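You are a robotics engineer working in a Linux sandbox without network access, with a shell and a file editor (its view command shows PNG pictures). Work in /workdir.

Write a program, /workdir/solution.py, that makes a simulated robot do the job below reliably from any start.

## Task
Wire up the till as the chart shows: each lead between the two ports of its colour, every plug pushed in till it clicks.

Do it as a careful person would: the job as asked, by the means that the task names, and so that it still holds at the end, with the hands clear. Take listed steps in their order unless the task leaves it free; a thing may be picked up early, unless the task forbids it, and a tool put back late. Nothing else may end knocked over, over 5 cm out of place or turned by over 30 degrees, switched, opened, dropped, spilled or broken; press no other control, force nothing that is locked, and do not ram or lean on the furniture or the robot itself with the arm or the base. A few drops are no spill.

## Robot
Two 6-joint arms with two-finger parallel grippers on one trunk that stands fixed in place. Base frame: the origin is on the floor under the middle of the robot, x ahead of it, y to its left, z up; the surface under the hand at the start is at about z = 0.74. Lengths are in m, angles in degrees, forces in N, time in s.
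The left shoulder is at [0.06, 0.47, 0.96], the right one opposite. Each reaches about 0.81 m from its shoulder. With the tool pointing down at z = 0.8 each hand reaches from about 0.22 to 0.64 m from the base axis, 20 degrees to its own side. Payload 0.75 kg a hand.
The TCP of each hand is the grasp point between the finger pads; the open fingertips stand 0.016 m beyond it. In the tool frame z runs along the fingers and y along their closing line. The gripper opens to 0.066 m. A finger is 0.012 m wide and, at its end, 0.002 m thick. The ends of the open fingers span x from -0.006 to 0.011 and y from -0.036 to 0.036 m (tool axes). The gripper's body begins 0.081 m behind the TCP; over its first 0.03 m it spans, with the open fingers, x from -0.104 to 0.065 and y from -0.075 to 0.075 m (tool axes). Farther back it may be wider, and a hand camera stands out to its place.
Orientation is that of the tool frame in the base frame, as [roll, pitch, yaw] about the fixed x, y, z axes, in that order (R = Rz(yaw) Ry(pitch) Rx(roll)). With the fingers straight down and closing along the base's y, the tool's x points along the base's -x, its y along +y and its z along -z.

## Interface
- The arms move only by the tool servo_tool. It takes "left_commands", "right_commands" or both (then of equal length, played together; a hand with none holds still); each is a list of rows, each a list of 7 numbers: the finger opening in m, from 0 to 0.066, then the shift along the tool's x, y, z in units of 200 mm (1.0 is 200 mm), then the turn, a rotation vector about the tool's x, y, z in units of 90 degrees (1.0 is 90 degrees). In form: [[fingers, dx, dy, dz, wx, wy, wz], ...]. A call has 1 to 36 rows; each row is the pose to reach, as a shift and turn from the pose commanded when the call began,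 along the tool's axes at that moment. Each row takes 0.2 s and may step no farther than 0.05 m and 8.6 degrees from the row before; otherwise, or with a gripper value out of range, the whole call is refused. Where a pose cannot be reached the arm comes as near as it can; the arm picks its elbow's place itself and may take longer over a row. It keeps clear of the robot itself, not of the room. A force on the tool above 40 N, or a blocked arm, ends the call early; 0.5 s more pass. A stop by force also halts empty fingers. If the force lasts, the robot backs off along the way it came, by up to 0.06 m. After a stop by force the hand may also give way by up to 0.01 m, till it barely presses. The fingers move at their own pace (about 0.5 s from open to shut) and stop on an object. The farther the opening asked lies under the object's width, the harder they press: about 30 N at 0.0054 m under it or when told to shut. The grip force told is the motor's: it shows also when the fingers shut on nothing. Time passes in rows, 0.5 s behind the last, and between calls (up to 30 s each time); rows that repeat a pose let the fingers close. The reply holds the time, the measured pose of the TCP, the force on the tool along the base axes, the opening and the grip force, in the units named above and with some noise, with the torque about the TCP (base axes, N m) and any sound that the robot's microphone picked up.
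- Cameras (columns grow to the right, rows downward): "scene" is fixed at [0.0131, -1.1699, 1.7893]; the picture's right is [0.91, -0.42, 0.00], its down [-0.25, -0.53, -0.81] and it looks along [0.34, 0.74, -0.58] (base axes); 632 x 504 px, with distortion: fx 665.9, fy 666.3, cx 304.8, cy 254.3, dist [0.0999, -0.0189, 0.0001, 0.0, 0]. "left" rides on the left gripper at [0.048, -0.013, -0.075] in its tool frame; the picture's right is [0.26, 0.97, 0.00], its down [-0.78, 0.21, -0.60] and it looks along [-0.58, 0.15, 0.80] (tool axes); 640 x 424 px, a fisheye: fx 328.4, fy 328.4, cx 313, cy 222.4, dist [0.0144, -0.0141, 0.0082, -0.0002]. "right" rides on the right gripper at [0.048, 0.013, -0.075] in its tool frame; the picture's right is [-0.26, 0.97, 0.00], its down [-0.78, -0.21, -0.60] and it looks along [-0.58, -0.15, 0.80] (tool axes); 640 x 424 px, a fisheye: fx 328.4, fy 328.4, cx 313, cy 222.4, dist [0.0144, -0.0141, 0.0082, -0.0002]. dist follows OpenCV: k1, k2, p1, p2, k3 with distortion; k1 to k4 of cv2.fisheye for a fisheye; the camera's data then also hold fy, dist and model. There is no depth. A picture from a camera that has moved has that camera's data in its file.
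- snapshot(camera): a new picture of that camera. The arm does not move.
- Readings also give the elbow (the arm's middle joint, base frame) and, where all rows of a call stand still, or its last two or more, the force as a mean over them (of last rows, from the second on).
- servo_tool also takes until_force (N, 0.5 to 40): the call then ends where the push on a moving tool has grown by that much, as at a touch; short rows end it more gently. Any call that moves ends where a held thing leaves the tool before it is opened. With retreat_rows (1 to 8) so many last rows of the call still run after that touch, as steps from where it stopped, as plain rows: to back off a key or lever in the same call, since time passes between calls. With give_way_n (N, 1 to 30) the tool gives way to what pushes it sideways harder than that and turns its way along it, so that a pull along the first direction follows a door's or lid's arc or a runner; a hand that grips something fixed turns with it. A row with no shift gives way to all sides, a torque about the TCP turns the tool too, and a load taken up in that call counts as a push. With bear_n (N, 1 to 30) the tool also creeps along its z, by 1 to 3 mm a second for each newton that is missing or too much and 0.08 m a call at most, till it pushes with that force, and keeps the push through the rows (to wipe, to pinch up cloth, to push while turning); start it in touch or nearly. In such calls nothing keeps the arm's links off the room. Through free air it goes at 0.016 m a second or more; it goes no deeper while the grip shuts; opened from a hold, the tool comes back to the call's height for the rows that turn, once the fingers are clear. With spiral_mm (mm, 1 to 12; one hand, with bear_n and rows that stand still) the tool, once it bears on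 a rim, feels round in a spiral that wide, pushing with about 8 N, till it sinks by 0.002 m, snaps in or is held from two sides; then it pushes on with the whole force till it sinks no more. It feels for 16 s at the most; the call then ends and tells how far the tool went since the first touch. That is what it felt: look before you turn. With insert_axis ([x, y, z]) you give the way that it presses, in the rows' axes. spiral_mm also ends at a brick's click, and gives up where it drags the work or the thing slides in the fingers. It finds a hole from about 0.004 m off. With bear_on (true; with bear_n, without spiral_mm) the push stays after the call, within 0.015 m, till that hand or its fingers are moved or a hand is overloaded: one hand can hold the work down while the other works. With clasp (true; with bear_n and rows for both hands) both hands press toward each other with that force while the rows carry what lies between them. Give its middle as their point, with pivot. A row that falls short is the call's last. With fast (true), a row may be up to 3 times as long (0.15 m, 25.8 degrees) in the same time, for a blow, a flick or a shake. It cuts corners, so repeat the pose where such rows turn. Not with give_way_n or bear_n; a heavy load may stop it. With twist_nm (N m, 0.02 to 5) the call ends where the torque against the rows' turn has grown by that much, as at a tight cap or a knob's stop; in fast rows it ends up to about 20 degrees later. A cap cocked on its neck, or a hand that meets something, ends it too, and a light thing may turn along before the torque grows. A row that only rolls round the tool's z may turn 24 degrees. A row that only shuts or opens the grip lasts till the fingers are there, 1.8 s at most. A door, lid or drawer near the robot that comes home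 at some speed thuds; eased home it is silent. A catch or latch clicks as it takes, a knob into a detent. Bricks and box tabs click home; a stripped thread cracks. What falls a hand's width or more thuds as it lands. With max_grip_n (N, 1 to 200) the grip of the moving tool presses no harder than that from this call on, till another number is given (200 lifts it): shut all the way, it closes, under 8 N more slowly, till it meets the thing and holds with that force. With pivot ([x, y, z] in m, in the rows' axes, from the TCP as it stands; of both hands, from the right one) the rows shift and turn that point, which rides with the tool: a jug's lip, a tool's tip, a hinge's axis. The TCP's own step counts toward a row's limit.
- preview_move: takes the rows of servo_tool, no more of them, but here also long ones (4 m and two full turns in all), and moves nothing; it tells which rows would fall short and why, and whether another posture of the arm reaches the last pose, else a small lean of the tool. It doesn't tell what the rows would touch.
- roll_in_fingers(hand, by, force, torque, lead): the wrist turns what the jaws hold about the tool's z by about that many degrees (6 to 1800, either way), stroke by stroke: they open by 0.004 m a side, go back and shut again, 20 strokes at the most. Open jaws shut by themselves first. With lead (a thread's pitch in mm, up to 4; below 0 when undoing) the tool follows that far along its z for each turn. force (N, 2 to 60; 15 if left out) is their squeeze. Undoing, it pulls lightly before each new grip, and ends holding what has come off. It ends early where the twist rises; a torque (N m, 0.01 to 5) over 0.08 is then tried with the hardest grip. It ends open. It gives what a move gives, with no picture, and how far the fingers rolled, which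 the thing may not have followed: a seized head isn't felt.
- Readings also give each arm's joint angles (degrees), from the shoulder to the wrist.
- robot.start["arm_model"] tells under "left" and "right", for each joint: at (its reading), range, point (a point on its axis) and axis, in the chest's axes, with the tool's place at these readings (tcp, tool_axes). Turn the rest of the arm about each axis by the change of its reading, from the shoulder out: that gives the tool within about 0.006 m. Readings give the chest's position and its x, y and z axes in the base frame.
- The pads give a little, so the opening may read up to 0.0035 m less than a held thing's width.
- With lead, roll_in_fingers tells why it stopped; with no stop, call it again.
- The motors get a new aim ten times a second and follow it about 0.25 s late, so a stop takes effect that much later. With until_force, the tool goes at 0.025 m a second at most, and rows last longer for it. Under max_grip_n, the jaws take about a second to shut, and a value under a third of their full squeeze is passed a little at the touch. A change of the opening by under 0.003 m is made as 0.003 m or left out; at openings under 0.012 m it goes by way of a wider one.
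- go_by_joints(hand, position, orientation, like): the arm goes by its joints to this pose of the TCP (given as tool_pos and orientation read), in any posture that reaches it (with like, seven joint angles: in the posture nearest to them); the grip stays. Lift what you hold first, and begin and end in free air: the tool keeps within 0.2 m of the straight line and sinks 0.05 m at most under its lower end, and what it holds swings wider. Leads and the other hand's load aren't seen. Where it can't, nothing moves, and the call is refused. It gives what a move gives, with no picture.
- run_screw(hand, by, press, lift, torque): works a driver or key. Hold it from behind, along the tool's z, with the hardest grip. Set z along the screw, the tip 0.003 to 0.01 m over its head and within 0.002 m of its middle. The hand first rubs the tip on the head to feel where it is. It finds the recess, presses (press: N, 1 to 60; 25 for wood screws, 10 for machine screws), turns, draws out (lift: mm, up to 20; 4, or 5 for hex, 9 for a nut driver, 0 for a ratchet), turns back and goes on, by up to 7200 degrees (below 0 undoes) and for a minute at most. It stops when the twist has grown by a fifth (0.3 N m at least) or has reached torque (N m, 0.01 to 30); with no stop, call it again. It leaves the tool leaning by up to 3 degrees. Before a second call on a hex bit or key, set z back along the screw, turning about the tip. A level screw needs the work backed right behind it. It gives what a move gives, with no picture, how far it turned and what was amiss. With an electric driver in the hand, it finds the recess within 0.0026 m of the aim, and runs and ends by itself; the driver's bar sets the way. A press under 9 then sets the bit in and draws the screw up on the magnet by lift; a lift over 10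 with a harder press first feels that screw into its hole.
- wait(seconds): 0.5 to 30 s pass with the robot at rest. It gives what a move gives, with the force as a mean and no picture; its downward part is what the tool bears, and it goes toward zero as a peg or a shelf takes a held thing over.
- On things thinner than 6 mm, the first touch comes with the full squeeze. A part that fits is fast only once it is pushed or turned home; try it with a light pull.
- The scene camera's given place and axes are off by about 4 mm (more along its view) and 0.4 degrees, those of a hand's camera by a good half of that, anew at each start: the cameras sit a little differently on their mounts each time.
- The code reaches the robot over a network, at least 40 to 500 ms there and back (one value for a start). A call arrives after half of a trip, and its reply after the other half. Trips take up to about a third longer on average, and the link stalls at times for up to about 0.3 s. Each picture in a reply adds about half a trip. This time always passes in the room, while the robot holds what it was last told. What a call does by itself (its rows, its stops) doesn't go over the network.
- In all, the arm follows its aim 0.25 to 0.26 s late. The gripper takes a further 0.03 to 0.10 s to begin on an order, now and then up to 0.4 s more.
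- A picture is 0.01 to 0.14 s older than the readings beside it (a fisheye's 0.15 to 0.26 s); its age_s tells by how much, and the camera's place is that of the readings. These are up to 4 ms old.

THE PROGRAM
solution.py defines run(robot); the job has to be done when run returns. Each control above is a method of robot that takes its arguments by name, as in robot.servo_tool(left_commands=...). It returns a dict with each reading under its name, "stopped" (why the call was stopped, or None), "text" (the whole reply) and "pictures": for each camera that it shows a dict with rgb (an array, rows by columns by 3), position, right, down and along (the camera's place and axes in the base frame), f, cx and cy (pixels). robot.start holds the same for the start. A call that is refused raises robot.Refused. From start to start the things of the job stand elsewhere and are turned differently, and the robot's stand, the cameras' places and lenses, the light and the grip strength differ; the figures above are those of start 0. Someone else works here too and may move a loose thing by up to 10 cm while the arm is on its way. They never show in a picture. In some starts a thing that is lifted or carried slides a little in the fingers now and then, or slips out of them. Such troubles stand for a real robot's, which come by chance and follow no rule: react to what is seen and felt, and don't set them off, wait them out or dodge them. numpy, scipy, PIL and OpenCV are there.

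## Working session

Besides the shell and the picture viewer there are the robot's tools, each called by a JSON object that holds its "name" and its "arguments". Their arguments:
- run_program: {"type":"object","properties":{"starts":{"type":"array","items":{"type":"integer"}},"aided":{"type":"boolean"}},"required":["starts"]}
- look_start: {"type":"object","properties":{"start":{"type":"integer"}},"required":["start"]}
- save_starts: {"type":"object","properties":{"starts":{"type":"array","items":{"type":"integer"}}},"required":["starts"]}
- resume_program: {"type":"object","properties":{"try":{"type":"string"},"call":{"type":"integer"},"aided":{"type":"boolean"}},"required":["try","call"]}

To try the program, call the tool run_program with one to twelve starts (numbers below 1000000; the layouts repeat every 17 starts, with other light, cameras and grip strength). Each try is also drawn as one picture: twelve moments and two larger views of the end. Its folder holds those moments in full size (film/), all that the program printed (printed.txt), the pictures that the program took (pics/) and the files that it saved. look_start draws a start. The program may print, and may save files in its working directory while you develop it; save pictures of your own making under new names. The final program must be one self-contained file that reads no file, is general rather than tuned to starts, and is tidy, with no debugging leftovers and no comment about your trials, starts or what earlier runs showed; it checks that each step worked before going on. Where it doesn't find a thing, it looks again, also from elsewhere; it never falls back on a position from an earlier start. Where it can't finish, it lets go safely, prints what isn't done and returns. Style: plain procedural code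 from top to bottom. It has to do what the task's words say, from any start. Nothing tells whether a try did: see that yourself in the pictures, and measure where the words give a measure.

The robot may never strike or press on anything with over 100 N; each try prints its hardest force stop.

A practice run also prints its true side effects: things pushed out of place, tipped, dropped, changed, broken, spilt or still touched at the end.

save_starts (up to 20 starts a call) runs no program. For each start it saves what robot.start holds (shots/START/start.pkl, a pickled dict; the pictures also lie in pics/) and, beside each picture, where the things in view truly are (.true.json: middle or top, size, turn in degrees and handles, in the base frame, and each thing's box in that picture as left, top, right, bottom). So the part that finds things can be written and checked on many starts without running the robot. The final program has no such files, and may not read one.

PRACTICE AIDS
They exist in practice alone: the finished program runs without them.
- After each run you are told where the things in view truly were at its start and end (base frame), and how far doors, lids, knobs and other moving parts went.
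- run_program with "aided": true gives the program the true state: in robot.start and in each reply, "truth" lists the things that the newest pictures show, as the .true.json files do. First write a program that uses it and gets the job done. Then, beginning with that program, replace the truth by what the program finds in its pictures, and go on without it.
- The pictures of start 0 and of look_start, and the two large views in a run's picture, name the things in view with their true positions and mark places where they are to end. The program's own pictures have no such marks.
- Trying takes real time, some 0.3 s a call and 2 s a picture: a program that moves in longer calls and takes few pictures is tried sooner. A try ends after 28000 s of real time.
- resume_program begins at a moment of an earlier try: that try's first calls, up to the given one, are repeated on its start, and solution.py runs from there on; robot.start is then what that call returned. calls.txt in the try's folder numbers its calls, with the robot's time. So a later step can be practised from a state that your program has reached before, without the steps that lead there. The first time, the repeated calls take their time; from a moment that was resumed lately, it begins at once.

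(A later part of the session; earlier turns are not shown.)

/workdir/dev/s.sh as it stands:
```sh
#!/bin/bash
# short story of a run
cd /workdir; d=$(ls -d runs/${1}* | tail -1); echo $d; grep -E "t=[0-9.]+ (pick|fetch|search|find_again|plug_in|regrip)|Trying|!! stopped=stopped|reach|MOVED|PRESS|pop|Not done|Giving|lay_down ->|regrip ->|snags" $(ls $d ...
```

```bash
cd /workdir && for s in 40 41 42 43 45 46; do dev/s.sh 082_start$s 0 9999 170; done
```

```text
runs/082_start40
[26] find_snags -> {}
[26] pick yellow [487. 125.8 747.2] [-0.8 -0.7 -97.7] left t25 l10 a-4 s14 -> cash drawer 0.7
[38] plug_in left cash drawer yellow room 26
[57] PRESS cash drawer yellow left 2.5(-1) 5.5(-1) 7.4(-1) 9.9(-0) 12.3(0) [12.3 -0. 0.1] [0. 4. -2.] 12 => True
[62] pick blue [497.3 -48.9 744.7] [1.1 1.2 52.3] right t25 l0 a-4 s14 -> till 0.0
[74] plug_in right till blue room 11
[93] PRESS till blue right 4.3(-0) 5.6(-0) 7.5(-0) 9.7(-1) [9.7 -0.2 -0.7] [-9. -17. -2.] 6 => True
[98] pick yellow [438.5 129.8 744.5] [-2.4 0.8 -98.7] left t25 l0 a-4 s14 -> printer 0.0
[111] plug_in left printer yellow room 23
[130] PRESS printer yellow left 7.2(-0) 10.9(0) 14.3(0) [14.3 0.9 0. ] [-4. 8. -3.] 9 => True
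[135] pick green [336. -56.7 745.8] [0.3 -0.7 123.5] right t25 l0 a-4 s14 -> till 0.0
[147] plug_in right till green room 19
[165] PRESS till green right 4.4(-1) 7.7(-1) 9.1(-1) [9.1 -0.7 -1.5] [-2. -6. -2.] 10 => True
[170] pick green [371.5 -35.8 748.3] [0.1 6.7 132.1] right t25 l0 a-4 s14 -> scale 0.0
  X the green plug is not where it was.
[172] pick green [382.6 -60.5 745. ] [1.4 -2.3 116.6] right t25 l0 a-4 s14 -> scale 0.0
[182] plug_in right scale green room 9
[202] PRESS scale green right 3.1(0) 4.3(0) 4.8(-0) 5.3(-0) 6.5(-0) 7.8(-0) [7.8 -0.5 -0.3] [-3. -5. -2.] 9 => True
[207] pick blue [456.4 -18.8 746.2] [-0.5 -1.2 54.6] left t15 l-20 a-4 s8 -> printer 3.2
  X the blue plug is not where it was.
[210] pick red [354.8 110.8 746.5] [-0.3 -1.8 -69.6] left t25 l0 a-4 s14 -> printer 0.1
[221] plug_in left printer red room 14
[237] PRESS printer red left 3.7(0) 7.5(0) [7.5 1.7 0.5] [-12. 14. -1.] 4 => True
[242] pick red [310. 96.5 747.3] [0.6 1.7 -70.3] right t-20 l0 a-4 s14 -> till 2.6
[255] regrip [-2.8 -0.3 10.5] tilt -22.3 side False firm True w 0.0118 at [307.2 12.9 747. ] [0. 0. -36.5] right t25 l0 a-4 s4 -> till 0.0
  X the fingers did not shut on the red lead alone.
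[269] pick red [324. -19.2 746.1] [1.3 -0.6 -67.9] right t15 l0 a-4 s14 -> till 0.2
[280] plug_in right till red room 16
[299] PRESS till red right 5.8(0) 9.5(0) [9.5 -0.5 0.3] [-7. -9. -1.] 7 => True
[304] pick blue [450.4 -48.4 746.4] [1.4 0.4 74.3] left t-20 l-10 a-4 s14 -> printer 3.8
[317] regrip [-1.4 1.2 11.3] tilt -18.2 side False firm True w 0.016 at [392.3 12.3 747. ] [0. 0. 28.9] left t25 l0 a-4 s4 -> printer 0.0
[330] regrip -> [2. 1.8 16.4] tilt 26.6 side False firm True w 0.0157
[330] plug_in left printer blue room 8
[347] PRESS printer blue left 4.0(-0) 6.8(-0) 9.1(-0) [9.1 0.6 -0.3] [-0. 7. -1.] 15 => True
runs/082_start41
[26] find_snags -> {}
[26] pick yellow [387. 5.5 744.1] [-0.8 2.1 -82.9] left t40 l0 a-4 s14 -> cash drawer 0.4
[38] plug_in left cash drawer yellow room 19
[58] PRESS cash drawer yellow left 6.1(0) 8.2(-0) 11.4(-0) 13.8(-0) [13.8 0.8 -0.2] [-0. 6. -4.] 10 => True
[63] pick yellow [337.9 -5.4 744.3] [-1.1 -1.3 -84.5] left t25 l0 a-4 s14 -> printer 0.0
  X the yellow plug is not where it was.
[65] search yellow
[67] pick yellow [326.5 95.3 745.7] [-1.5 -1.4 -67.9] left t20 l0 a-4 s14 -> printer 0.1
[78] plug_in left printer yellow room 28
[98] PRESS printer yellow left 7.5(-0) 11.3(-1) 13.9(-1) [13.9 2.2 -0.8] [5. -1. 2.] 16 => True
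[103] pick red [233.9 50.6 747.9] [0.7 0.9 -83.5] left t15 l-20 a-4 s8 -> printer 3.1
[116] plug_in left printer red room 19
[134] PRESS printer red left 3.9(-1) 6.3(-1) 8.8(-1) [8.8 1.2 -0.9] [-0. 5. 0.] 11 => True
[139] pick blue [238.3 -53.8 747.9] [-0. -1.2 83. ] right t20 l20 a-4 s8 -> printer 2.4
[150] plug_in right till blue room 20
[173] PRESS till blue right 4.9(-1) 7.0(-2) 8.0(-2) 8.9(-2) 9.5(-2) 10.5(-3) [10.5 -0.5 -2.7] [-2. -8. 1.] 10 => True
[178] pick blue [284. -59. 745.4] [-0.6 0.5 84.9] right t35 l0 a-4 s14 -> printer 0.5
  X the blue plug is not where it was.
[180] pick blue [303.4 -23.3 747.2] [-0.5 2.1 107.2] right t35 l0 a-4 s14 -> printer 0.3
[190] plug_in right printer blue room 7
[210] PRESS printer blue right 1.3(-1) 1.5(-2) 1.4(-2) 1.8(-3) 1.7(-3) [1.7 -0.7 -2.7] [-1. -14. 3.] 8 => False
[212] plug_in right printer blue room 5
[234] PRESS printer blue right 2.0(-1) 2.4(-1) 2.5(-1) 2.9(-3) 3.0(-2) [3. -0.3 -2.1] [-4. -18. 2.] 4 => False
[236] plug_in right printer blue room 4
[258] PRESS printer blue right 5.4(0) 7.0(-1) 8.3(-1) 10.4(-1) [10.4 -0.9 -0.9] [-0. -12. 1.] 11 => True
[263] pick red [320.8 23. 745.1] [-4.8 -1.1 -101.1] right t-20 l0 a-4 s14 -> till 2.4
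[273] regrip [-3.6 0. 9.6] tilt -21.5 side False firm True w 0.0118 at [319.2 19.3 747. ] [-0. 0. -27.5] right t25 l0 a-4 s4 -> till 0.0
  X the fingers did not shut on the red lead alone.
[286] pick red [329.3 -10.7 747.6] [-0.5 0.9 -81.7] right t15 l10 a-4 s14 -> till 1.1
[297] plug_in right till red room 26
[317] PRESS till red right 6.7(-0) 10.7(-1) [10.7 -0.2 -0.6] [-4. -8. -0.] 7 => True
[322] pick green [387.5 -74.2 743.3] [-7.3 -1.4 89.7] right t-20 l-10 a3 s14 -> scale 3.6
[344] lay_down -> ['green [337.8 -70.3 746.6] [-1.4 -1.1 89.3]']
[344] pick green [337.8 -70.3 746.6] [-1.4 -1.1 89.3] right t15 l20 a-9 s8 -> till 4.8
  X the green plug is not where it was.
[347] search green
[353] pick green SIDE [309. -242.1 753.9] [101.2 10.8 -179.2] right t0 l0 a-4 s14 -> None 4.0
[371] lay_down -> ['green [340.8 -129.4 746.5] [-0.2 6.1 102.3]']
[371] pick green [340.8 -129.4 746.5] [-0.2 6.1 102.3] right t30 l0 a-4 s8 -> till 0.6
[383] plug_in right till green room 5
[406] PRESS till green right 5.0(-0) 7.7(-1) 10.7(-1) 14.1(-0) 15.6(-1) 15.8(-3) [15.8 0.1 -2.9] [10. -0. -7.] 21 => True
[411] search green
[415] pick green [283.3 -292.6 746.5] [0.8 0.3 60.8] right t15 l10 a-4 s14 -> scale 0.9
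[425] plug_in right scale green room 12
[443] PRESS scale green right 3.1(0) 4.9(0) 6.9(0) 8.7(0) [8.7 0.2 0.4] [-5. -4. -1.] 6 => True
runs/082_start42
[26] find_snags -> {'blue': [(array([0.5218, 0.0124, 0.742 ]), np.float64(0.26009165399580075))], 'green': [(array([0.4621, -0.2458, 0.742 ]), np.float64(0.09337414079009
[26] pick green [431.1 -121.3 744.8] [1.3 0.6 104.6] right t15 l-20 a-4 s8 -> scale 1.9
[37] regrip [-0.3 0.4 19.2] tilt 27.1 side False firm True w 0.0203 at [369.9 -179.8 747. ] [0. 0. 103.7] right t25 l0 a-4 s4 -> scale 0.0
  X the fingers did not shut on the green lead alone.
[49] pick yellow [413.7 -17.1 743.9] [-0.8 1. -112. ] left t30 l0 a-4 s14 -> cash drawer 0.1
[62] plug_in left cash drawer yellow room 13
[85] PRESS cash drawer yellow left 7.7(0) 10.6(-0) 12.8(-1) 15.1(-1) [15.1 1. -0.6] [1. 3. -1.] 10 => True
[90] pick yellow [365.6 -2.9 743.3] [-9.1 -0.2 -113.8] left t25 l0 a-4 s14 -> printer 0.0
  X the yellow plug is not where it was.
[92] search yellow
[95] pick yellow [403.5 155.4 748.2] [2. 1.2 -87.5] left t25 l0 a-4 s14 -> printer 0.0
[107] plug_in left printer yellow room 24
[127] PRESS printer yellow left 5.8(-0) 8.8(-1) 11.8(-1) 15.8(0) [15.8 1. 0.1] [-0. 4. -1.] 10 => True
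[132] pick green SIDE [383.9 -144.6 749.8] [98.6 -3.8 -76.3] left t35 l0 a-45 s14 -> None 0.0
  X the left hand cannot take the green plug well.
[134] pick red [316.1 29.2 746.8] [0.9 1. -110.6] left t25 l0 a-4 s14 -> printer 0.0
[146] plug_in left printer red room 17
[165] PRESS printer red left 3.8(-0) 6.0(-1) 8.1(-1) 9.9(-1) [9.9 0.7 -0.5] [0. 5. -1.] 12 => True
[170] pick blue [304.5 -109.7 745.3] [-2.7 -1.3 105. ] right t25 l0 a-4 s14 -> till 0.0
[181] plug_in right till blue room 19
[202] PRESS till blue right 4.0(-0) 7.4(-0) [7.4 0.6 -0.5] [-1. -11. -0.] 7 => True
[207] pick red [269.3 47.4 745.6] [0.4 -1.9 -107.7] right t-20 l-10 a-4 s14 -> till 3.3
[217] regrip [-1.2 0.7 10.7] tilt -19.1 side False firm True w 0.0119 at [288.2 -16.1 747. ] [0. 0. -64.4] right t20 l0 a-4 s4 -> till 0.0
[228] regrip -> [-5.1 0.4 15.5] tilt 17.7 side False firm True w 0.0119
[228] plug_in right till red room 27
[251] PRESS till red right 5.3(-1) 7.0(-1) 7.9(-2) 8.4(-2) 10.1(-2) 12.1(-1) [12.1 0.4 -1.4] [-4. -12. -2.] 6 => True
[256] pick blue [217.2 -74.9 746.4] [0.2 -1.3 107.8] left t0 l20 a-4 s8 -> printer 4.2
[270] regrip [-2.8 1.7 15.6] tilt -5.4 side False firm True w 0.016 at [303.2 13. 747. ] [0. 0. 61.6] left t25 l0 a-4 s4 -> printer 0.0
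[285] regrip -> [-1.8 1.6 16.6] tilt 23.5 side False firm True w 0.0158
[285] plug_in left printer blue room 8
[310] PRESS printer blue left 3.9(-0) 5.7(-1) 6.6(-2) 7.2(-2) 7.9(-2) 8.7(-2) 9.8(-3) 10.9(-2) 12.2(-2) [12.2 0.4 -1.8] [-9. 18. -1.] 6 => True
[315] pick green [363.6 -151.4 746.7] [-1.2 0.3 109.5] right t-10 l-30 a-22 s8 -> None 8.1
 [326] !! stopped=stopped in row 5 (right hand): the held thing left the tool; the commanded pose is now the measured one heard=None ['stopped in row 5 (right hand): the 
  X the right arm was held up.
[326] pick green [363.5 -151. 746.7] [0.1 0.4 109.3] right t25 l-20 a-9 s14 -> scale 6.4
[337] regrip [7.6 0.1 16.2] tilt 21.7 side False firm True w 0.02 at [363.4 -189.7 747. ] [-0. 0. 127.9] right t25 l0 a-4 s4 -> scale 0.0
[349] regrip -> [-8. 0.5 16.9] tilt 25.2 side False firm True w 0.0202
[349] plug_in right scale green room 11
[371] PRESS scale green right 1.3(-0) 3.0(-1) 4.7(-1) 5.4(-2) 5.8(-2) 6.2(-2) 7.2(-2) 8.4(-1) 10.1(-1) [10.1 1.4 -1.1] [-4. -8. 1.] 5 => True
[376] pick green [386.8 -132.9 744.4] [-0.4 -0.6 102.9] right t35 l-10 a-9 s14 -> till 1.8
  X the green plug is not where it was.
[379] pick green [397.3 -172.4 744.9] [-2.8 -1.6 99.7] right t25 l-10 a-4 s14 -> till 0.7
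[389] plug_in right till green room 19
[412] PRESS till green right 4.4(-1) 6.1(-1) 7.5(-1) 10.7(-0) 12.6(-1) [12.6 0.1 -0.6] [3. -2. -1.] 12 => True
runs/082_start43
[26] find_snags -> {'yellow': [(array([0.4879, 0.211 , 0.742 ]), np.float64(0.19678878822273396))]}
[26] pick green [431. -183.3 745.3] [0.3 0.4 73.8] right t20 l0 a-4 s14 -> scale 0.1
[37] plug_in right scale green room 11
[57] PRESS scale green right 3.0(0) 4.7(-1) 5.5(-1) 6.7(-1) 7.7(-1) [7.7 -0.1 -0.9] [-4. -4. 1.] 7 => True
[62] pick blue [226.3 -64.1 745.8] [0.8 1.2 85.5] right t20 l20 a-4 s8 -> till 2.5
[72] plug_in right till blue room 20
[94] PRESS till blue right 5.9(-1) 7.3(-1) 8.2(-1) 10.6(-1) [10.6 -0.4 -0.9] [-1. -8. -1.] 12 => True
[99] pick green [382. -170.4 745.8] [1.7 0.6 74.7] right t25 l0 a-4 s14 -> till 0.0
  X the green plug is not where it was.
[101] pick green [369.3 -202.1 745.2] [3.7 -2.3 50.7] right t15 l0 a-4 s8 -> till 0.8
[111] plug_in right till green room 22
[134] PRESS till green right 4.9(-0) 6.5(-0) 7.1(-1) 8.3(-1) 9.2(-1) 10.0(-1) [10. -0.3 -0.7] [-4. -6. -0.] 8 => True
[139] search blue
[141] pick yellow [350.5 21.6 747.8] [-1.9 -1.1 -122.4] left t25 l0 a-4 s14 -> printer 0.0
[152] plug_in left printer yellow room 26
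[173] PRESS printer yellow left 8.4(-0) 12.3(-1) 15.6(-1) [15.6 1.3 -0.8] [-2. 8. -3.] 8 => True
[178] pick yellow [393.5 -4. 747.9] [0.8 3. -120.7] left t15 l0 a-4 s14 -> cash drawer 0.2
[189] plug_in left cash drawer yellow room 23
[211] PRESS cash drawer yellow left 6.2(-1) 8.4(-1) 9.8(-1) 12.3(-1) 14.1(-1) [14.1 0.1 -1.1] [-4. 7. -3.] 7 => True
[216] pick blue [317.8 -7.5 744.8] [1. -0.7 109.1] right t45 l0 a-4 s14 -> printer 1.0
[227] plug_in right printer blue room 4
  X the blue port of the printer is not where it was.
[240] lay_down -> ['red [318. 126. 746.4] [0.8 -1. -112.9]', 'red [274.6 144. 745.9] [4. -0.1 -111.9]', 'blue [401.2 46.7 746.8] [-0.5 1.7 46.6]']
[240] pick blue [401.2 46.7 746.8] [-0.5 1.7 46.6] left t25 l0 a-4 s14 -> printer 0.1
[252] plug_in left printer blue room 15
[274] PRESS printer blue left 3.0(-0) 4.5(-0) 5.5(-1) 6.3(-1) 7.2(-1) 8.5(-2) 9.6(-2) [9.6 -1.1 -1.9] [-1. 8. -0.] 10 => True
[279] pick red [318.3 124. 747.3] [1.3 -0.7 -110.3] left t25 l0 a-4 s14 -> printer 0.0
[292] plug_in left printer red room 22
[312] PRESS printer red left 5.8(0) 8.3(-0) 10.0(-0) [10. 0.5 -0.1] [1. 3. 0.] 13 => True
[317] pick red [275.9 143.8 746.6] [0.5 0.2 -113.4] left t15 l0 a-4 s14 -> None 4.0
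  X the red plug is not where it was.
[319] pick red [240. 92.2 745. ] [-0.7 2. -108.2] right t-20 l-20 a-4 s8 -> till 3.8
[330] regrip [-2.5 -0.2 13. ] tilt -22.6 side False firm True w 0.0121 at [296.7 33.2 747. ] [0. 0. -31.5] right t20 l0 a-4 s4 -> till 0.0
  X the fingers did not shut on the red lead alone.
[345] pick red [295.8 5. 746.2] [0.7 -1.4 -66.9] right t15 l0 a-4 s14 -> till 0.2
[355] plug_in right till red room 26
[377] PRESS till red right 4.6(0) 6.3(0) 7.0(-0) 8.0(-1) 10.1(-1) 11.5(-1) [11.5 -0.7 -0.5] [-11. -11. -1.] 4 => True
runs/082_start45
[26] find_snags -> {'yellow': [(array([0.5238, 0.3225, 0.742 ]), np.float64(0.1956370769781711))]}
[26] pick yellow [474.9 91.8 746.7] [-1.1 -0.7 -114.5] left t20 l10 a-4 s14 -> cash drawer 0.8
[37] plug_in left cash drawer yellow room 21
[58] PRESS cash drawer yellow left 7.7(-0) 10.4(-1) 13.2(-1) 16.1(-1) [16.1 1. -1.1] [-2. 7. -1.] 8 => True
[63] pick green [439.3 -141. 746.9] [0.4 0.1 74.8] right t20 l0 a-4 s14 -> scale 0.1
[74] plug_in right scale green room 14
[98] PRESS scale green right 3.1(0) 4.6(-0) 5.3(-1) 6.9(-0) 7.3(-0) 8.0(-0) 8.8(-0) 9.7(-0) 10.5(-0) [10.5 -0.2 -0.2] [-1. -1. -2.] 10 => True
[103] pick yellow [429. 107.9 743.7] [-0.9 1.5 -116.1] left t25 l0 a-4 s14 -> printer 0.0
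  X the yellow plug is not where it was.
[106] search yellow
[109] pick yellow [436.8 179.4 746.5] [1.5 0.6 -97. ] left t25 l0 a-4 s14 -> printer 0.0
[122] plug_in left printer yellow room 20
[143] PRESS printer yellow left 7.7(-1) 9.7(-1) 13.5(-1) 16.8(-0) [16.8 1.1 -0.2] [1. 2. -1.] 15 => True
[148] pick green [404.2 -114. 742.8] [-1.5 5.7 63.3] right t15 l0 a-9 s8 -> till 2.1
[160] plug_in right till green room 27
[182] PRESS till green right 3.3(0) 5.1(-1) 5.8(-1) 6.2(-1) 7.5(-2) 8.5(-2) 9.3(-2) [9.3 -0. -1.9] [-6. -10. -1.] 5 => True
[187] pick red [330. 176.8 746.8] [0.5 1.6 -114.3] left t25 l0 a-4 s14 -> printer 0.0
[199] plug_in left printer red room 23
[218] PRESS printer red left 5.8(-0) 9.5(-0) [9.5 0.4 -0.1] [-9. 12. 0.] 4 => True
[223] pick blue [339.4 -111.7 747.6] [3.1 -1.3 75.9] right t25 l0 a-4 s14 -> till 0.0
  X the blue plug is not where it was.
[226] pick blue [352.4 -81.7 746.6] [-1.6 -0. 85. ] right t25 l0 a-4 s14 -> till 0.0
[236] plug_in right till blue room 7
[259] PRESS till blue right 5.8(-1) 9.6(-2) 12.3(-2) [12.3 0.2 -2.2] [3. -3. 2.] 18 => True
[264] pick blue [312.9 -57.8 746.5] [1.9 0.3 90.3] left t-10 l0 a-4 s14 -> printer 2.2
  X the blue plug is not where it was.
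[267] pick blue [313.1 16.2 746. ] [5.6 1.8 60.7] left t20 l0 a-4 s14 -> printer 0.1
[278] plug_in left printer blue room 13
[304] PRESS printer blue left 4.6(-0) 6.0(-1) 6.9(-0) 7.7(-1) 8.5(-1) 8.8(-1) 10.1(-2) 10.8(-2) 10.7(-2) 12.7(-2) 13.9(-2) [13.9 -2.3 -1.8] [-9. 14. 2.] 5 => True
[309] pick red [282.9 193.7 747. ] [-1.4 1. -94.8] left t15 l0 a-4 s14 -> None 4.0
[328] lay_down -> ['red [396.1 -15.9 748.1] [-1.5 0.6 -17.3]']
[328] pick red [396.1 -15.9 748.1] [-1.5 0.6 -17.3] right t25 l0 a-4 s14 -> till 0.0
[340] plug_in right till red room 20
[361] PRESS till red right 6.4(-1) 8.2(-1) 11.0(-1) [11. -0.2 -1.3] [-0. -5. 1.] 10 => True
runs/082_start46
[26] find_snags -> {}
[26] pick green [486.5 -96.1 743.5] [1.2 -0.1 57.6] right t20 l0 a-4 s14 -> scale 0.1
[37] plug_in right scale green room 12
[56] PRESS scale green right 3.6(0) 5.4(0) 7.3(0) 8.9(-0) [8.9 -0.1 -0.1] [3. -1. -0.] 13 => True
[61] pick green [442.3 -69. 745.2] [2.9 3.4 60.5] right t25 l0 a-4 s14 -> till 0.0
  X the green plug is not where it was.
[63] search green
[65] pick green [410.2 -286.3 746. ] [-2.5 0.4 63.4] right t25 l0 a-4 s14 -> till 0.0
[75] plug_in right till green room 17
[94] PRESS till green right 4.5(0) 7.4(0) 9.6(-1) [9.6 -0.5 -0.5] [1. -3. 1.] 10 => True
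[99] pick yellow [445.5 42.7 746.3] [0. 2.3 -63.1] left t25 l0 a-4 s14 -> cash drawer 0.0
[113] plug_in left cash drawer yellow room 22
[136] PRESS cash drawer yellow left 6.7(-1) 9.5(-1) 10.8(-1) 12.1(-1) 13.7(-1) 14.9(-1) [14.9 1.1 -0.7] [-6. 8. -2.] 6 => True
[141] pick yellow [401. 22.6 746. ] [-6.7 0.7 -66.7] left t25 l0 a-4 s14 -> printer 0.0
[153] plug_in left printer yellow room 19
[174] PRESS printer yellow left 6.2(-1) 8.8(-1) 11.3(-0) 13.4(-0) [13.4 1.7 -0.5] [-4. 8. -2.] 7 => True
[179] pick red [380.5 -82.9 747.8] [-0.1 -0.8 -77.5] left t25 l0 a-4 s14 -> printer 0.0
[190] plug_in left printer red room 12
[210] PRESS printer red left 5.5(-0) 8.8(-1) 10.4(-1) [10.4 1.3 -0.8] [-14. 20. -6.] 11 => True
[215] pick red [334.4 -91.4 747.2] [0.4 1.3 -77.5] right t25 l0 a-4 s14 -> till 0.0
[227] plug_in right till red room 25
[245] PRESS till red right 5.7(1) 9.3(1) [9.3 -0.3 0.8] [-8. -8. 0.] 2 => True
[250] pick blue [378.6 -228.6 747.4] [0.2 -0.3 84.5] right t25 l0 a-4 s14 -> till 0.0
[260] plug_in right till blue room 19
[280] PRESS till blue right 3.5(0) 5.6(-0) 7.0(-0) 8.9(-0) [8.9 -0.4 -0.4] [4. -0. 0.] 17 => True
[285] pick blue [330.4 -223.2 746.4] [1.9 0.5 84.3] right t40 l0 a-4 s14 -> printer 0.6
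  X the blue plug is not where it was.
[288] search blue
[308] pick blue SIDE [265.2 -133.4 749.7] [109.4 -0.7 114.4] right t35 l0 a-45 s14 -> None 0.0
[321] plug_in right printer blue room 6
[341] PRESS printer blue right 4.3(-0) 7.3(-1) 10.5(-0) [10.5 0.2 -0.3] [5. -1. -4.] 21 => False
[347] PRESS printer blue right 11.4(-0) 12.3(0) 13.5(1) [13.5 -0.2 1.2] [10. -10. -1.] 20 => True
```

View /workdir/runs/082_start41/film.png

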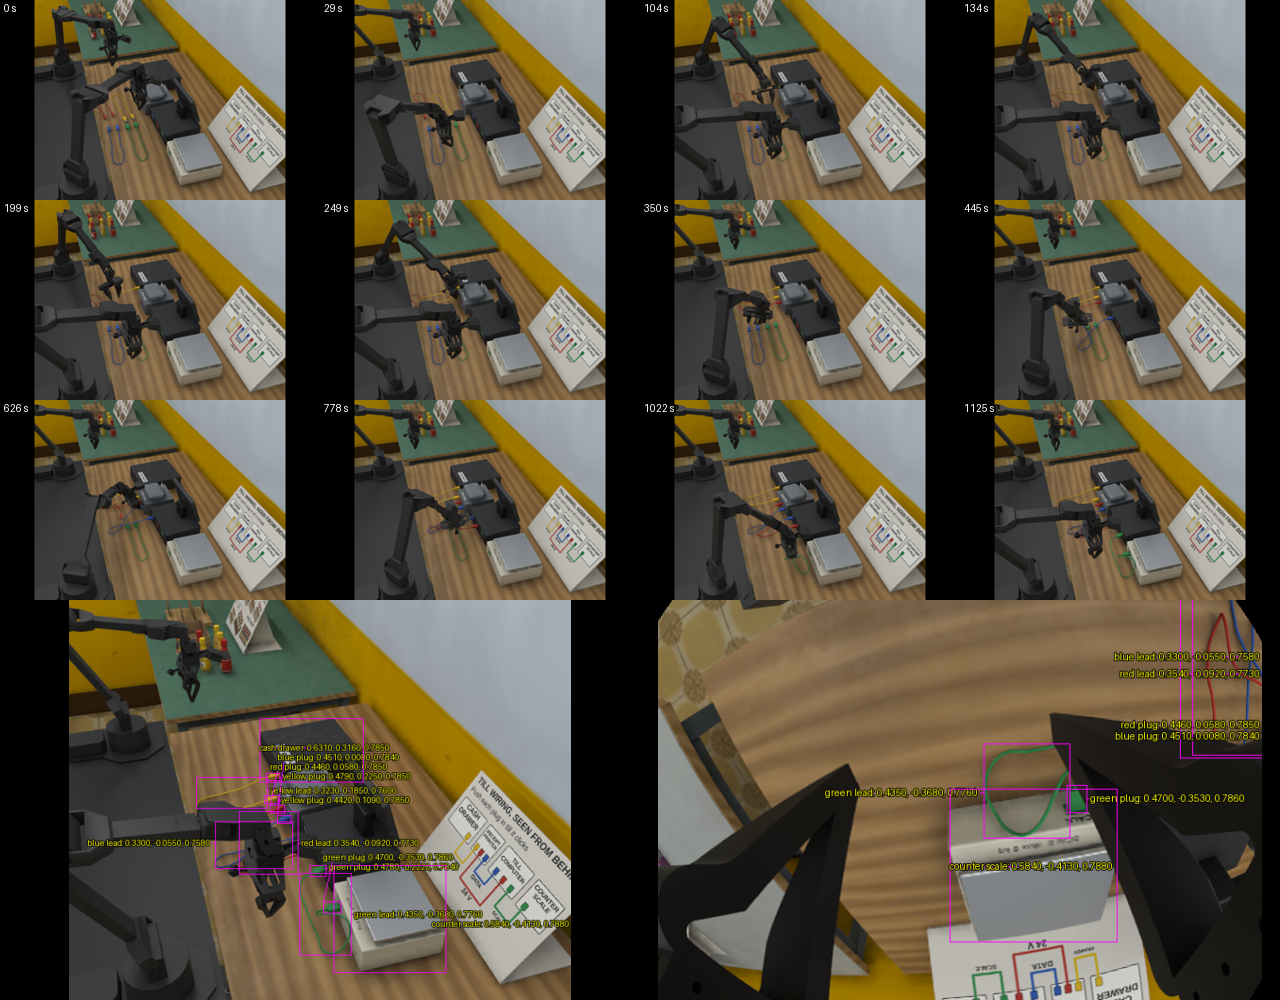

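{"name": "run_program", "arguments": {"starts": [51,67,53,55,61,56]}}

```text
start 51: the program ran to its end; ended at 1231 s after 480 calls; force stops 0; side effects: none; picture: runs/083_start51/film.png
truly, at the start (base frame, m): yellow lead middle [0.451, 0.235, 0.743]; yellow plug middle [0.405, 0.1, 0.746], turned 164.0 degrees; yellow plug middle [0.451, 0.087, 0.746], turned 164.0 degrees; red lead middle [0.376, 0.342, 0.743]; red plug middle [0.338, 0.202, 0.746], turned 174.0 degrees; red plug middle [0.386, 0.197, 0.746], turned 174.0 degrees; blue lead middle [0.28, -0.233, 0.743]; blue plug middle [0.259, -0.089, 0.746], turned -1.0 degrees; blue plug middle [0.307, -0.09, 0.746], turned -1.0 degrees; green lead middle [0.364, -0.125, 0.743]; green plug middle [0.276, -0.01, 0.746], turned 26.0 degrees; green plug middle [0.319, 0.011, 0.746], turned 26.0 degrees; receipt printer middle [0.582, 0.152, 0.807], turned -90.0 degrees; cash drawer middle [0.638, 0.382, 0.785], turned -91.0 degrees; till computer middle [0.619, -0.083, 0.868], turned -90.0 degrees
truly, at the end (base frame, m): yellow lead middle [0.433, 0.322, 0.759]; yellow plug middle [0.481, 0.203, 0.785], turned -92.0 degrees; yellow plug middle [0.481, 0.298, 0.785], turned -88.0 degrees; red lead middle [0.363, 0.027, 0.762]; red plug middle [0.503, -0.085, 0.785], turned -88.0 degrees; red plug middle [0.481, 0.152, 0.784], turned -89.0 degrees; blue lead middle [0.354, 0.032, 0.757]; blue plug middle [0.48, 0.102, 0.784], turned -87.0 degrees; blue plug middle [0.502, -0.013, 0.784], turned -92.0 degrees; green lead middle [0.384, -0.239, 0.759]; green plug middle [0.503, -0.156, 0.784], turned -85.0 degrees; green plug middle [0.49, -0.268, 0.785], turned -118.0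 degrees; counter scale middle [0.572, -0.368, 0.788], turned -115.0 degrees; cash drawer middle [0.638, 0.382, 0.785], turned -91.0 degrees
[1, 1, 1, 1, 1, 1, 1, 1] retries 5 presses 8 False

start 67: the program ran to its end; ended at 1042 s after 446 calls; force stops 0; side effects: none; picture: runs/083_start67/film.png
truly, at the start (base frame, m): yellow lead middle [0.497, 0.332, 0.743]; yellow plug middle [0.452, 0.193, 0.746], turned 171.0 degrees; yellow plug middle [0.499, 0.185, 0.746], turned 171.0 degrees; red lead middle [0.375, 0.198, 0.743]; red plug middle [0.309, 0.068, 0.746], turned 163.0 degrees; red plug middle [0.355, 0.054, 0.746], turned 163.0 degrees; blue lead middle [0.286, -0.168, 0.743]; blue plug middle [0.32, -0.027, 0.746], turned -23.0 degrees; blue plug middle [0.364, -0.046, 0.746], turned -23.0 degrees; green lead middle [0.457, -0.207, 0.743]; green plug middle [0.425, -0.066, 0.746], turned 3.0 degrees; green plug middle [0.473, -0.063, 0.746], turned 3.0 degrees; till computer middle [0.61, -0.089, 0.868], turned -92.0 degrees; receipt printer middle [0.632, 0.141, 0.807], turned -87.0 degrees; counter scale middle [0.618, -0.345, 0.788], turned -91.0 degrees
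truly, at the end (base frame, m): yellow lead middle [0.493, 0.325, 0.755]; yellow plug middle [0.528, 0.185, 0.785], turned -87.0 degrees; yellow plug middle [0.504, 0.283, 0.785], turned -86.0 degrees; red lead middle [0.384, 0.043, 0.758]; red plug middle [0.494, -0.085, 0.784], turned -92.0 degrees; red plug middle [0.53, 0.135, 0.784], turned -86.0 degrees; blue lead middle [0.376, 0.046, 0.76]; blue plug middle [0.532, 0.085, 0.784], turned -88.0 degrees; blue plug middle [0.495, -0.016, 0.784], turned -91.0 degrees; green lead middle [0.359, -0.223, 0.759]; green plug middle [0.492, -0.156, 0.784], turned -89.0 degrees; green plug middle [0.503, -0.287, 0.784], turned -93.0 degrees; counter scale middle [0.618, -0.345, 0.788], turned -91.0 degrees; cash drawer middle [0.653, 0.378, 0.785], turned -86.0 degrees
[1, 1, 1, 1, 1, 1, 1, 1] retries 3 presses 8 False

start 53: the program ran to its end; ended at 1885 s after 901 calls; force stops 0; side effects: none; picture: runs/083_start53/film.png
truly, at the start (base frame, m): yellow lead middle [0.303, 0.096, 0.743]; yellow plug middle [0.338, -0.047, 0.746], turned -157.0 degrees; yellow plug middle [0.382, -0.028, 0.746], turned -157.0 degrees; red lead middle [0.325, 0.211, 0.744]; red plug middle [0.223, 0.107, 0.747], turned 145.0 degrees; red plug middle [0.263, 0.079, 0.748], turned 142.0 degrees; blue lead middle [0.324, -0.272, 0.745]; blue plug middle [0.211, -0.171, 0.747], turned 42.0 degrees; blue plug middle [0.248, -0.16, 0.749], turned 156.0 degrees; green lead middle [0.28, -0.256, 0.743]; green plug middle [0.346, -0.127, 0.746], turned -37.0 degrees; green plug middle [0.393, -0.163, 0.746], turned -39.0 degrees; till computer middle [0.54, -0.14, 0.868], turned -90.0 degrees; receipt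 printer middle [0.512, 0.083, 0.807], turned -95.0 degrees; cash drawer middle [0.544, 0.341, 0.785], turned -79.0 degrees; counter scale middle [0.503, -0.384, 0.788], turned -92.0 degrees
truly, at the end (base frame, m): yellow lead middle [0.334, 0.094, 0.768]; yellow plug middle [0.417, 0.14, 0.785], turned -92.0 degrees; yellow plug middle [0.408, 0.226, 0.785], turned -76.0 degrees; red lead middle [0.329, 0.002, 0.766]; red plug middle [0.411, 0.091, 0.785], turned -94.0 degrees; red plug middle [0.424, -0.14, 0.785], turned -90.0 degrees; blue lead middle [0.296, -0.045, 0.749]; blue plug middle [0.408, 0.041, 0.784], turned -95.0 degrees; blue plug middle [0.335, -0.253, 0.748], turned -99.0 degrees; green lead middle [0.286, -0.247, 0.754]; green plug middle [0.389, -0.325, 0.784], turned -94.0 degrees; green plug middle [0.423, -0.21, 0.784], turned -90.0 degrees; counter scale middle [0.503, -0.384, 0.788], turned -92.0 degrees; till computer middle [0.54, -0.14, 0.868], turned -90.0 degrees; cash drawer middle [0.544, 0.341, 0.785], turned -79.0 degrees; receipt printer middle [0.517, 0.083, 0.807], turned -94.0 degrees
[1, 1, 1, 1, 0, 1, 1, 1] retries 2 presses 10 True

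start 55: the program ran to its end; ended at 1006 s after 401 calls; force stops 1, the hardest at 40 N; side effects: none; picture: runs/083_start55/film.png
truly, at the start (base frame, m): yellow lead middle [0.493, 0.112, 0.743]; yellow plug middle [0.402, -0.003, 0.746], turned 151.0 degrees; yellow plug middle [0.444, -0.026, 0.746], turned 151.0 degrees; red lead middle [0.31, 0.146, 0.743]; red plug middle [0.236, 0.022, 0.746], turned 159.0 degrees; red plug middle [0.28, 0.004, 0.746], turned 159.0 degrees; blue lead middle [0.371, -0.224, 0.743]; blue plug middle [0.304, -0.099, 0.746], turned 15.0 degrees; blue plug middle [0.348, -0.079, 0.746], turned 25.0 degrees; green lead middle [0.422, -0.35, 0.744]; green plug middle [0.409, -0.21, 0.749], turned -1.0 degrees; green plug middle [0.431, -0.204, 0.746], turned 3.0 degrees; receipt printer middle [0.626, 0.045, 0.807], turned -91.0 degrees; cash drawer middle [0.638, 0.286, 0.785], turned -82.0 degrees; till computer middle [0.608, -0.189, 0.868], turned -89.0 degrees
truly, at the end (base frame, m): yellow lead middle [0.493, 0.146, 0.755]; yellow plug middle [0.526, 0.098, 0.785], turned -89.0 degrees; yellow plug middle [0.497, 0.178, 0.786], turned -79.0 degrees; red lead middle [0.468, -0.007, 0.76]; red plug middle [0.523, 0.05, 0.785], turned -92.0 degrees; red plug middle [0.492, -0.19, 0.785], turned -92.0 degrees; blue lead middle [0.369, -0.056, 0.758]; blue plug middle [0.522, 0.0, 0.785], turned -92.0 degrees; blue plug middle [0.49, -0.12, 0.785], turned -91.0 degrees; green lead middle [0.37, -0.331, 0.759]; green plug middle [0.503, -0.374, 0.785], turned -98.0 degrees; green plug middle [0.493, -0.261, 0.785], turned -88.0 degrees; counter scale middle [0.614, -0.441, 0.788], turned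 -95.0 degrees
[1, 1, 1, 1, 1, 1, 1, 1] retries 3 presses 9 False

start 61: the program ran to its end; ended at 1013 s after 391 calls; force stops 0; side effects: none; picture: runs/083_start61/film.png
truly, at the start (base frame, m): yellow lead middle [0.491, 0.022, 0.743]; yellow plug middle [0.399, -0.093, 0.746], turned 151.0 degrees; yellow plug middle [0.441, -0.116, 0.746], turned 151.0 degrees; red lead middle [0.383, 0.089, 0.743]; red plug middle [0.287, -0.019, 0.746], turned 148.0 degrees; red plug middle [0.327, -0.044, 0.746], turned 148.0 degrees; blue lead middle [0.24, -0.425, 0.743]; blue plug middle [0.275, -0.283, 0.746], turned -28.0 degrees; blue plug middle [0.32, -0.305, 0.746], turned -23.0 degrees; green lead middle [0.239, -0.331, 0.756]; green plug middle [0.276, -0.189, 0.75], turned -31.0 degrees; green plug middle [0.34, -0.23, 0.75], turned -40.0 degrees; till computer middle [0.59, -0.29, 0.868], turned -90.0 degrees; receipt printer middle [0.606, -0.07, 0.807], turned -93.0 degrees; cash drawer middle [0.62, 0.208, 0.785], turned -77.0 degrees; counter scale middle [0.599, -0.562, 0.788], turned -97.0 degrees
truly, at the end (base frame, m): yellow lead middle [0.487, 0.066, 0.754]; yellow plug middle [0.504, -0.015, 0.785], turned -91.0 degrees; yellow plug middle [0.489, 0.088, 0.786], turned -77.0 degrees; red lead middle [0.445, -0.169, 0.76]; red plug middle [0.474, -0.29, 0.785], turned -89.0 degrees; red plug middle [0.5, -0.064, 0.785], turned 135.0 degrees; blue lead middle [0.347, -0.154, 0.761]; blue plug middle [0.497, -0.114, 0.784], turned -92.0 degrees; blue plug middle [0.474, -0.22, 0.785], turned -90.0 degrees; green lead middle [0.366, -0.459, 0.762]; green plug middle [0.474, -0.361, 0.785], turned -86.0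 degrees; green plug middle [0.49, -0.493, 0.786], turned -97.0 degrees; counter scale middle [0.599, -0.562, 0.788], turned -97.0 degrees; till computer middle [0.59, -0.29, 0.868], turned -90.0 degrees
[1, 1, 1, 1, 1, 1, 1, 1] retries 2 presses 8 False

start 56: the program ran to its end; ended at 949 s after 370 calls; force stops 0; side effects: none; picture: runs/083_start56/film.png
truly, at the start (base frame, m): yellow lead middle [0.535, 0.137, 0.743]; yellow plug middle [0.457, 0.013, 0.746], turned 157.0 degrees; yellow plug middle [0.501, -0.006, 0.746], turned 157.0 degrees; red lead middle [0.39, 0.244, 0.743]; red plug middle [0.307, 0.126, 0.746], turned 154.0 degrees; red plug middle [0.35, 0.105, 0.746], turned 154.0 degrees; blue lead middle [0.299, -0.19, 0.743]; blue plug middle [0.271, -0.048, 0.746], turned 1.0 degrees; blue plug middle [0.319, -0.047, 0.746], turned 1.0 degrees; green lead middle [0.456, -0.304, 0.743]; green plug middle [0.403, -0.169, 0.746], turned 12.0 degrees; green plug middle [0.45, -0.159, 0.746], turned 12.0 degrees; receipt printer middle [0.63, 0.04, 0.808], turned -90.0 degrees; till computer middle [0.618, -0.191, 0.868], turned -94.0 degrees
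truly, at the end (base frame, m): yellow lead middle [0.529, 0.172, 0.754]; yellow plug middle [0.528, 0.093, 0.785], turned -89.0 degrees; yellow plug middle [0.572, 0.188, 0.786], turned -85.0 degrees; red lead middle [0.384, -0.055, 0.763]; red plug middle [0.502, -0.183, 0.785], turned -94.0 degrees; red plug middle [0.525, 0.044, 0.785], turned -91.0 degrees; blue lead middle [0.381, -0.053, 0.765]; blue plug middle [0.524, -0.007, 0.784], turned -89.0 degrees; blue plug middle [0.507, -0.114, 0.785], turned -92.0 degrees; green lead middle [0.358, -0.318, 0.759]; green plug middle [0.496, -0.254, 0.784], turned -90.0 degrees; green plug middle [0.495, -0.392, 0.784], turned -92.0 degrees; counter scale middle [0.612, -0.446, 0.788], turned -89.0 degrees
[1, 1, 1, 1, 1, 1, 1, 1] retries 2 presses 8 False
```

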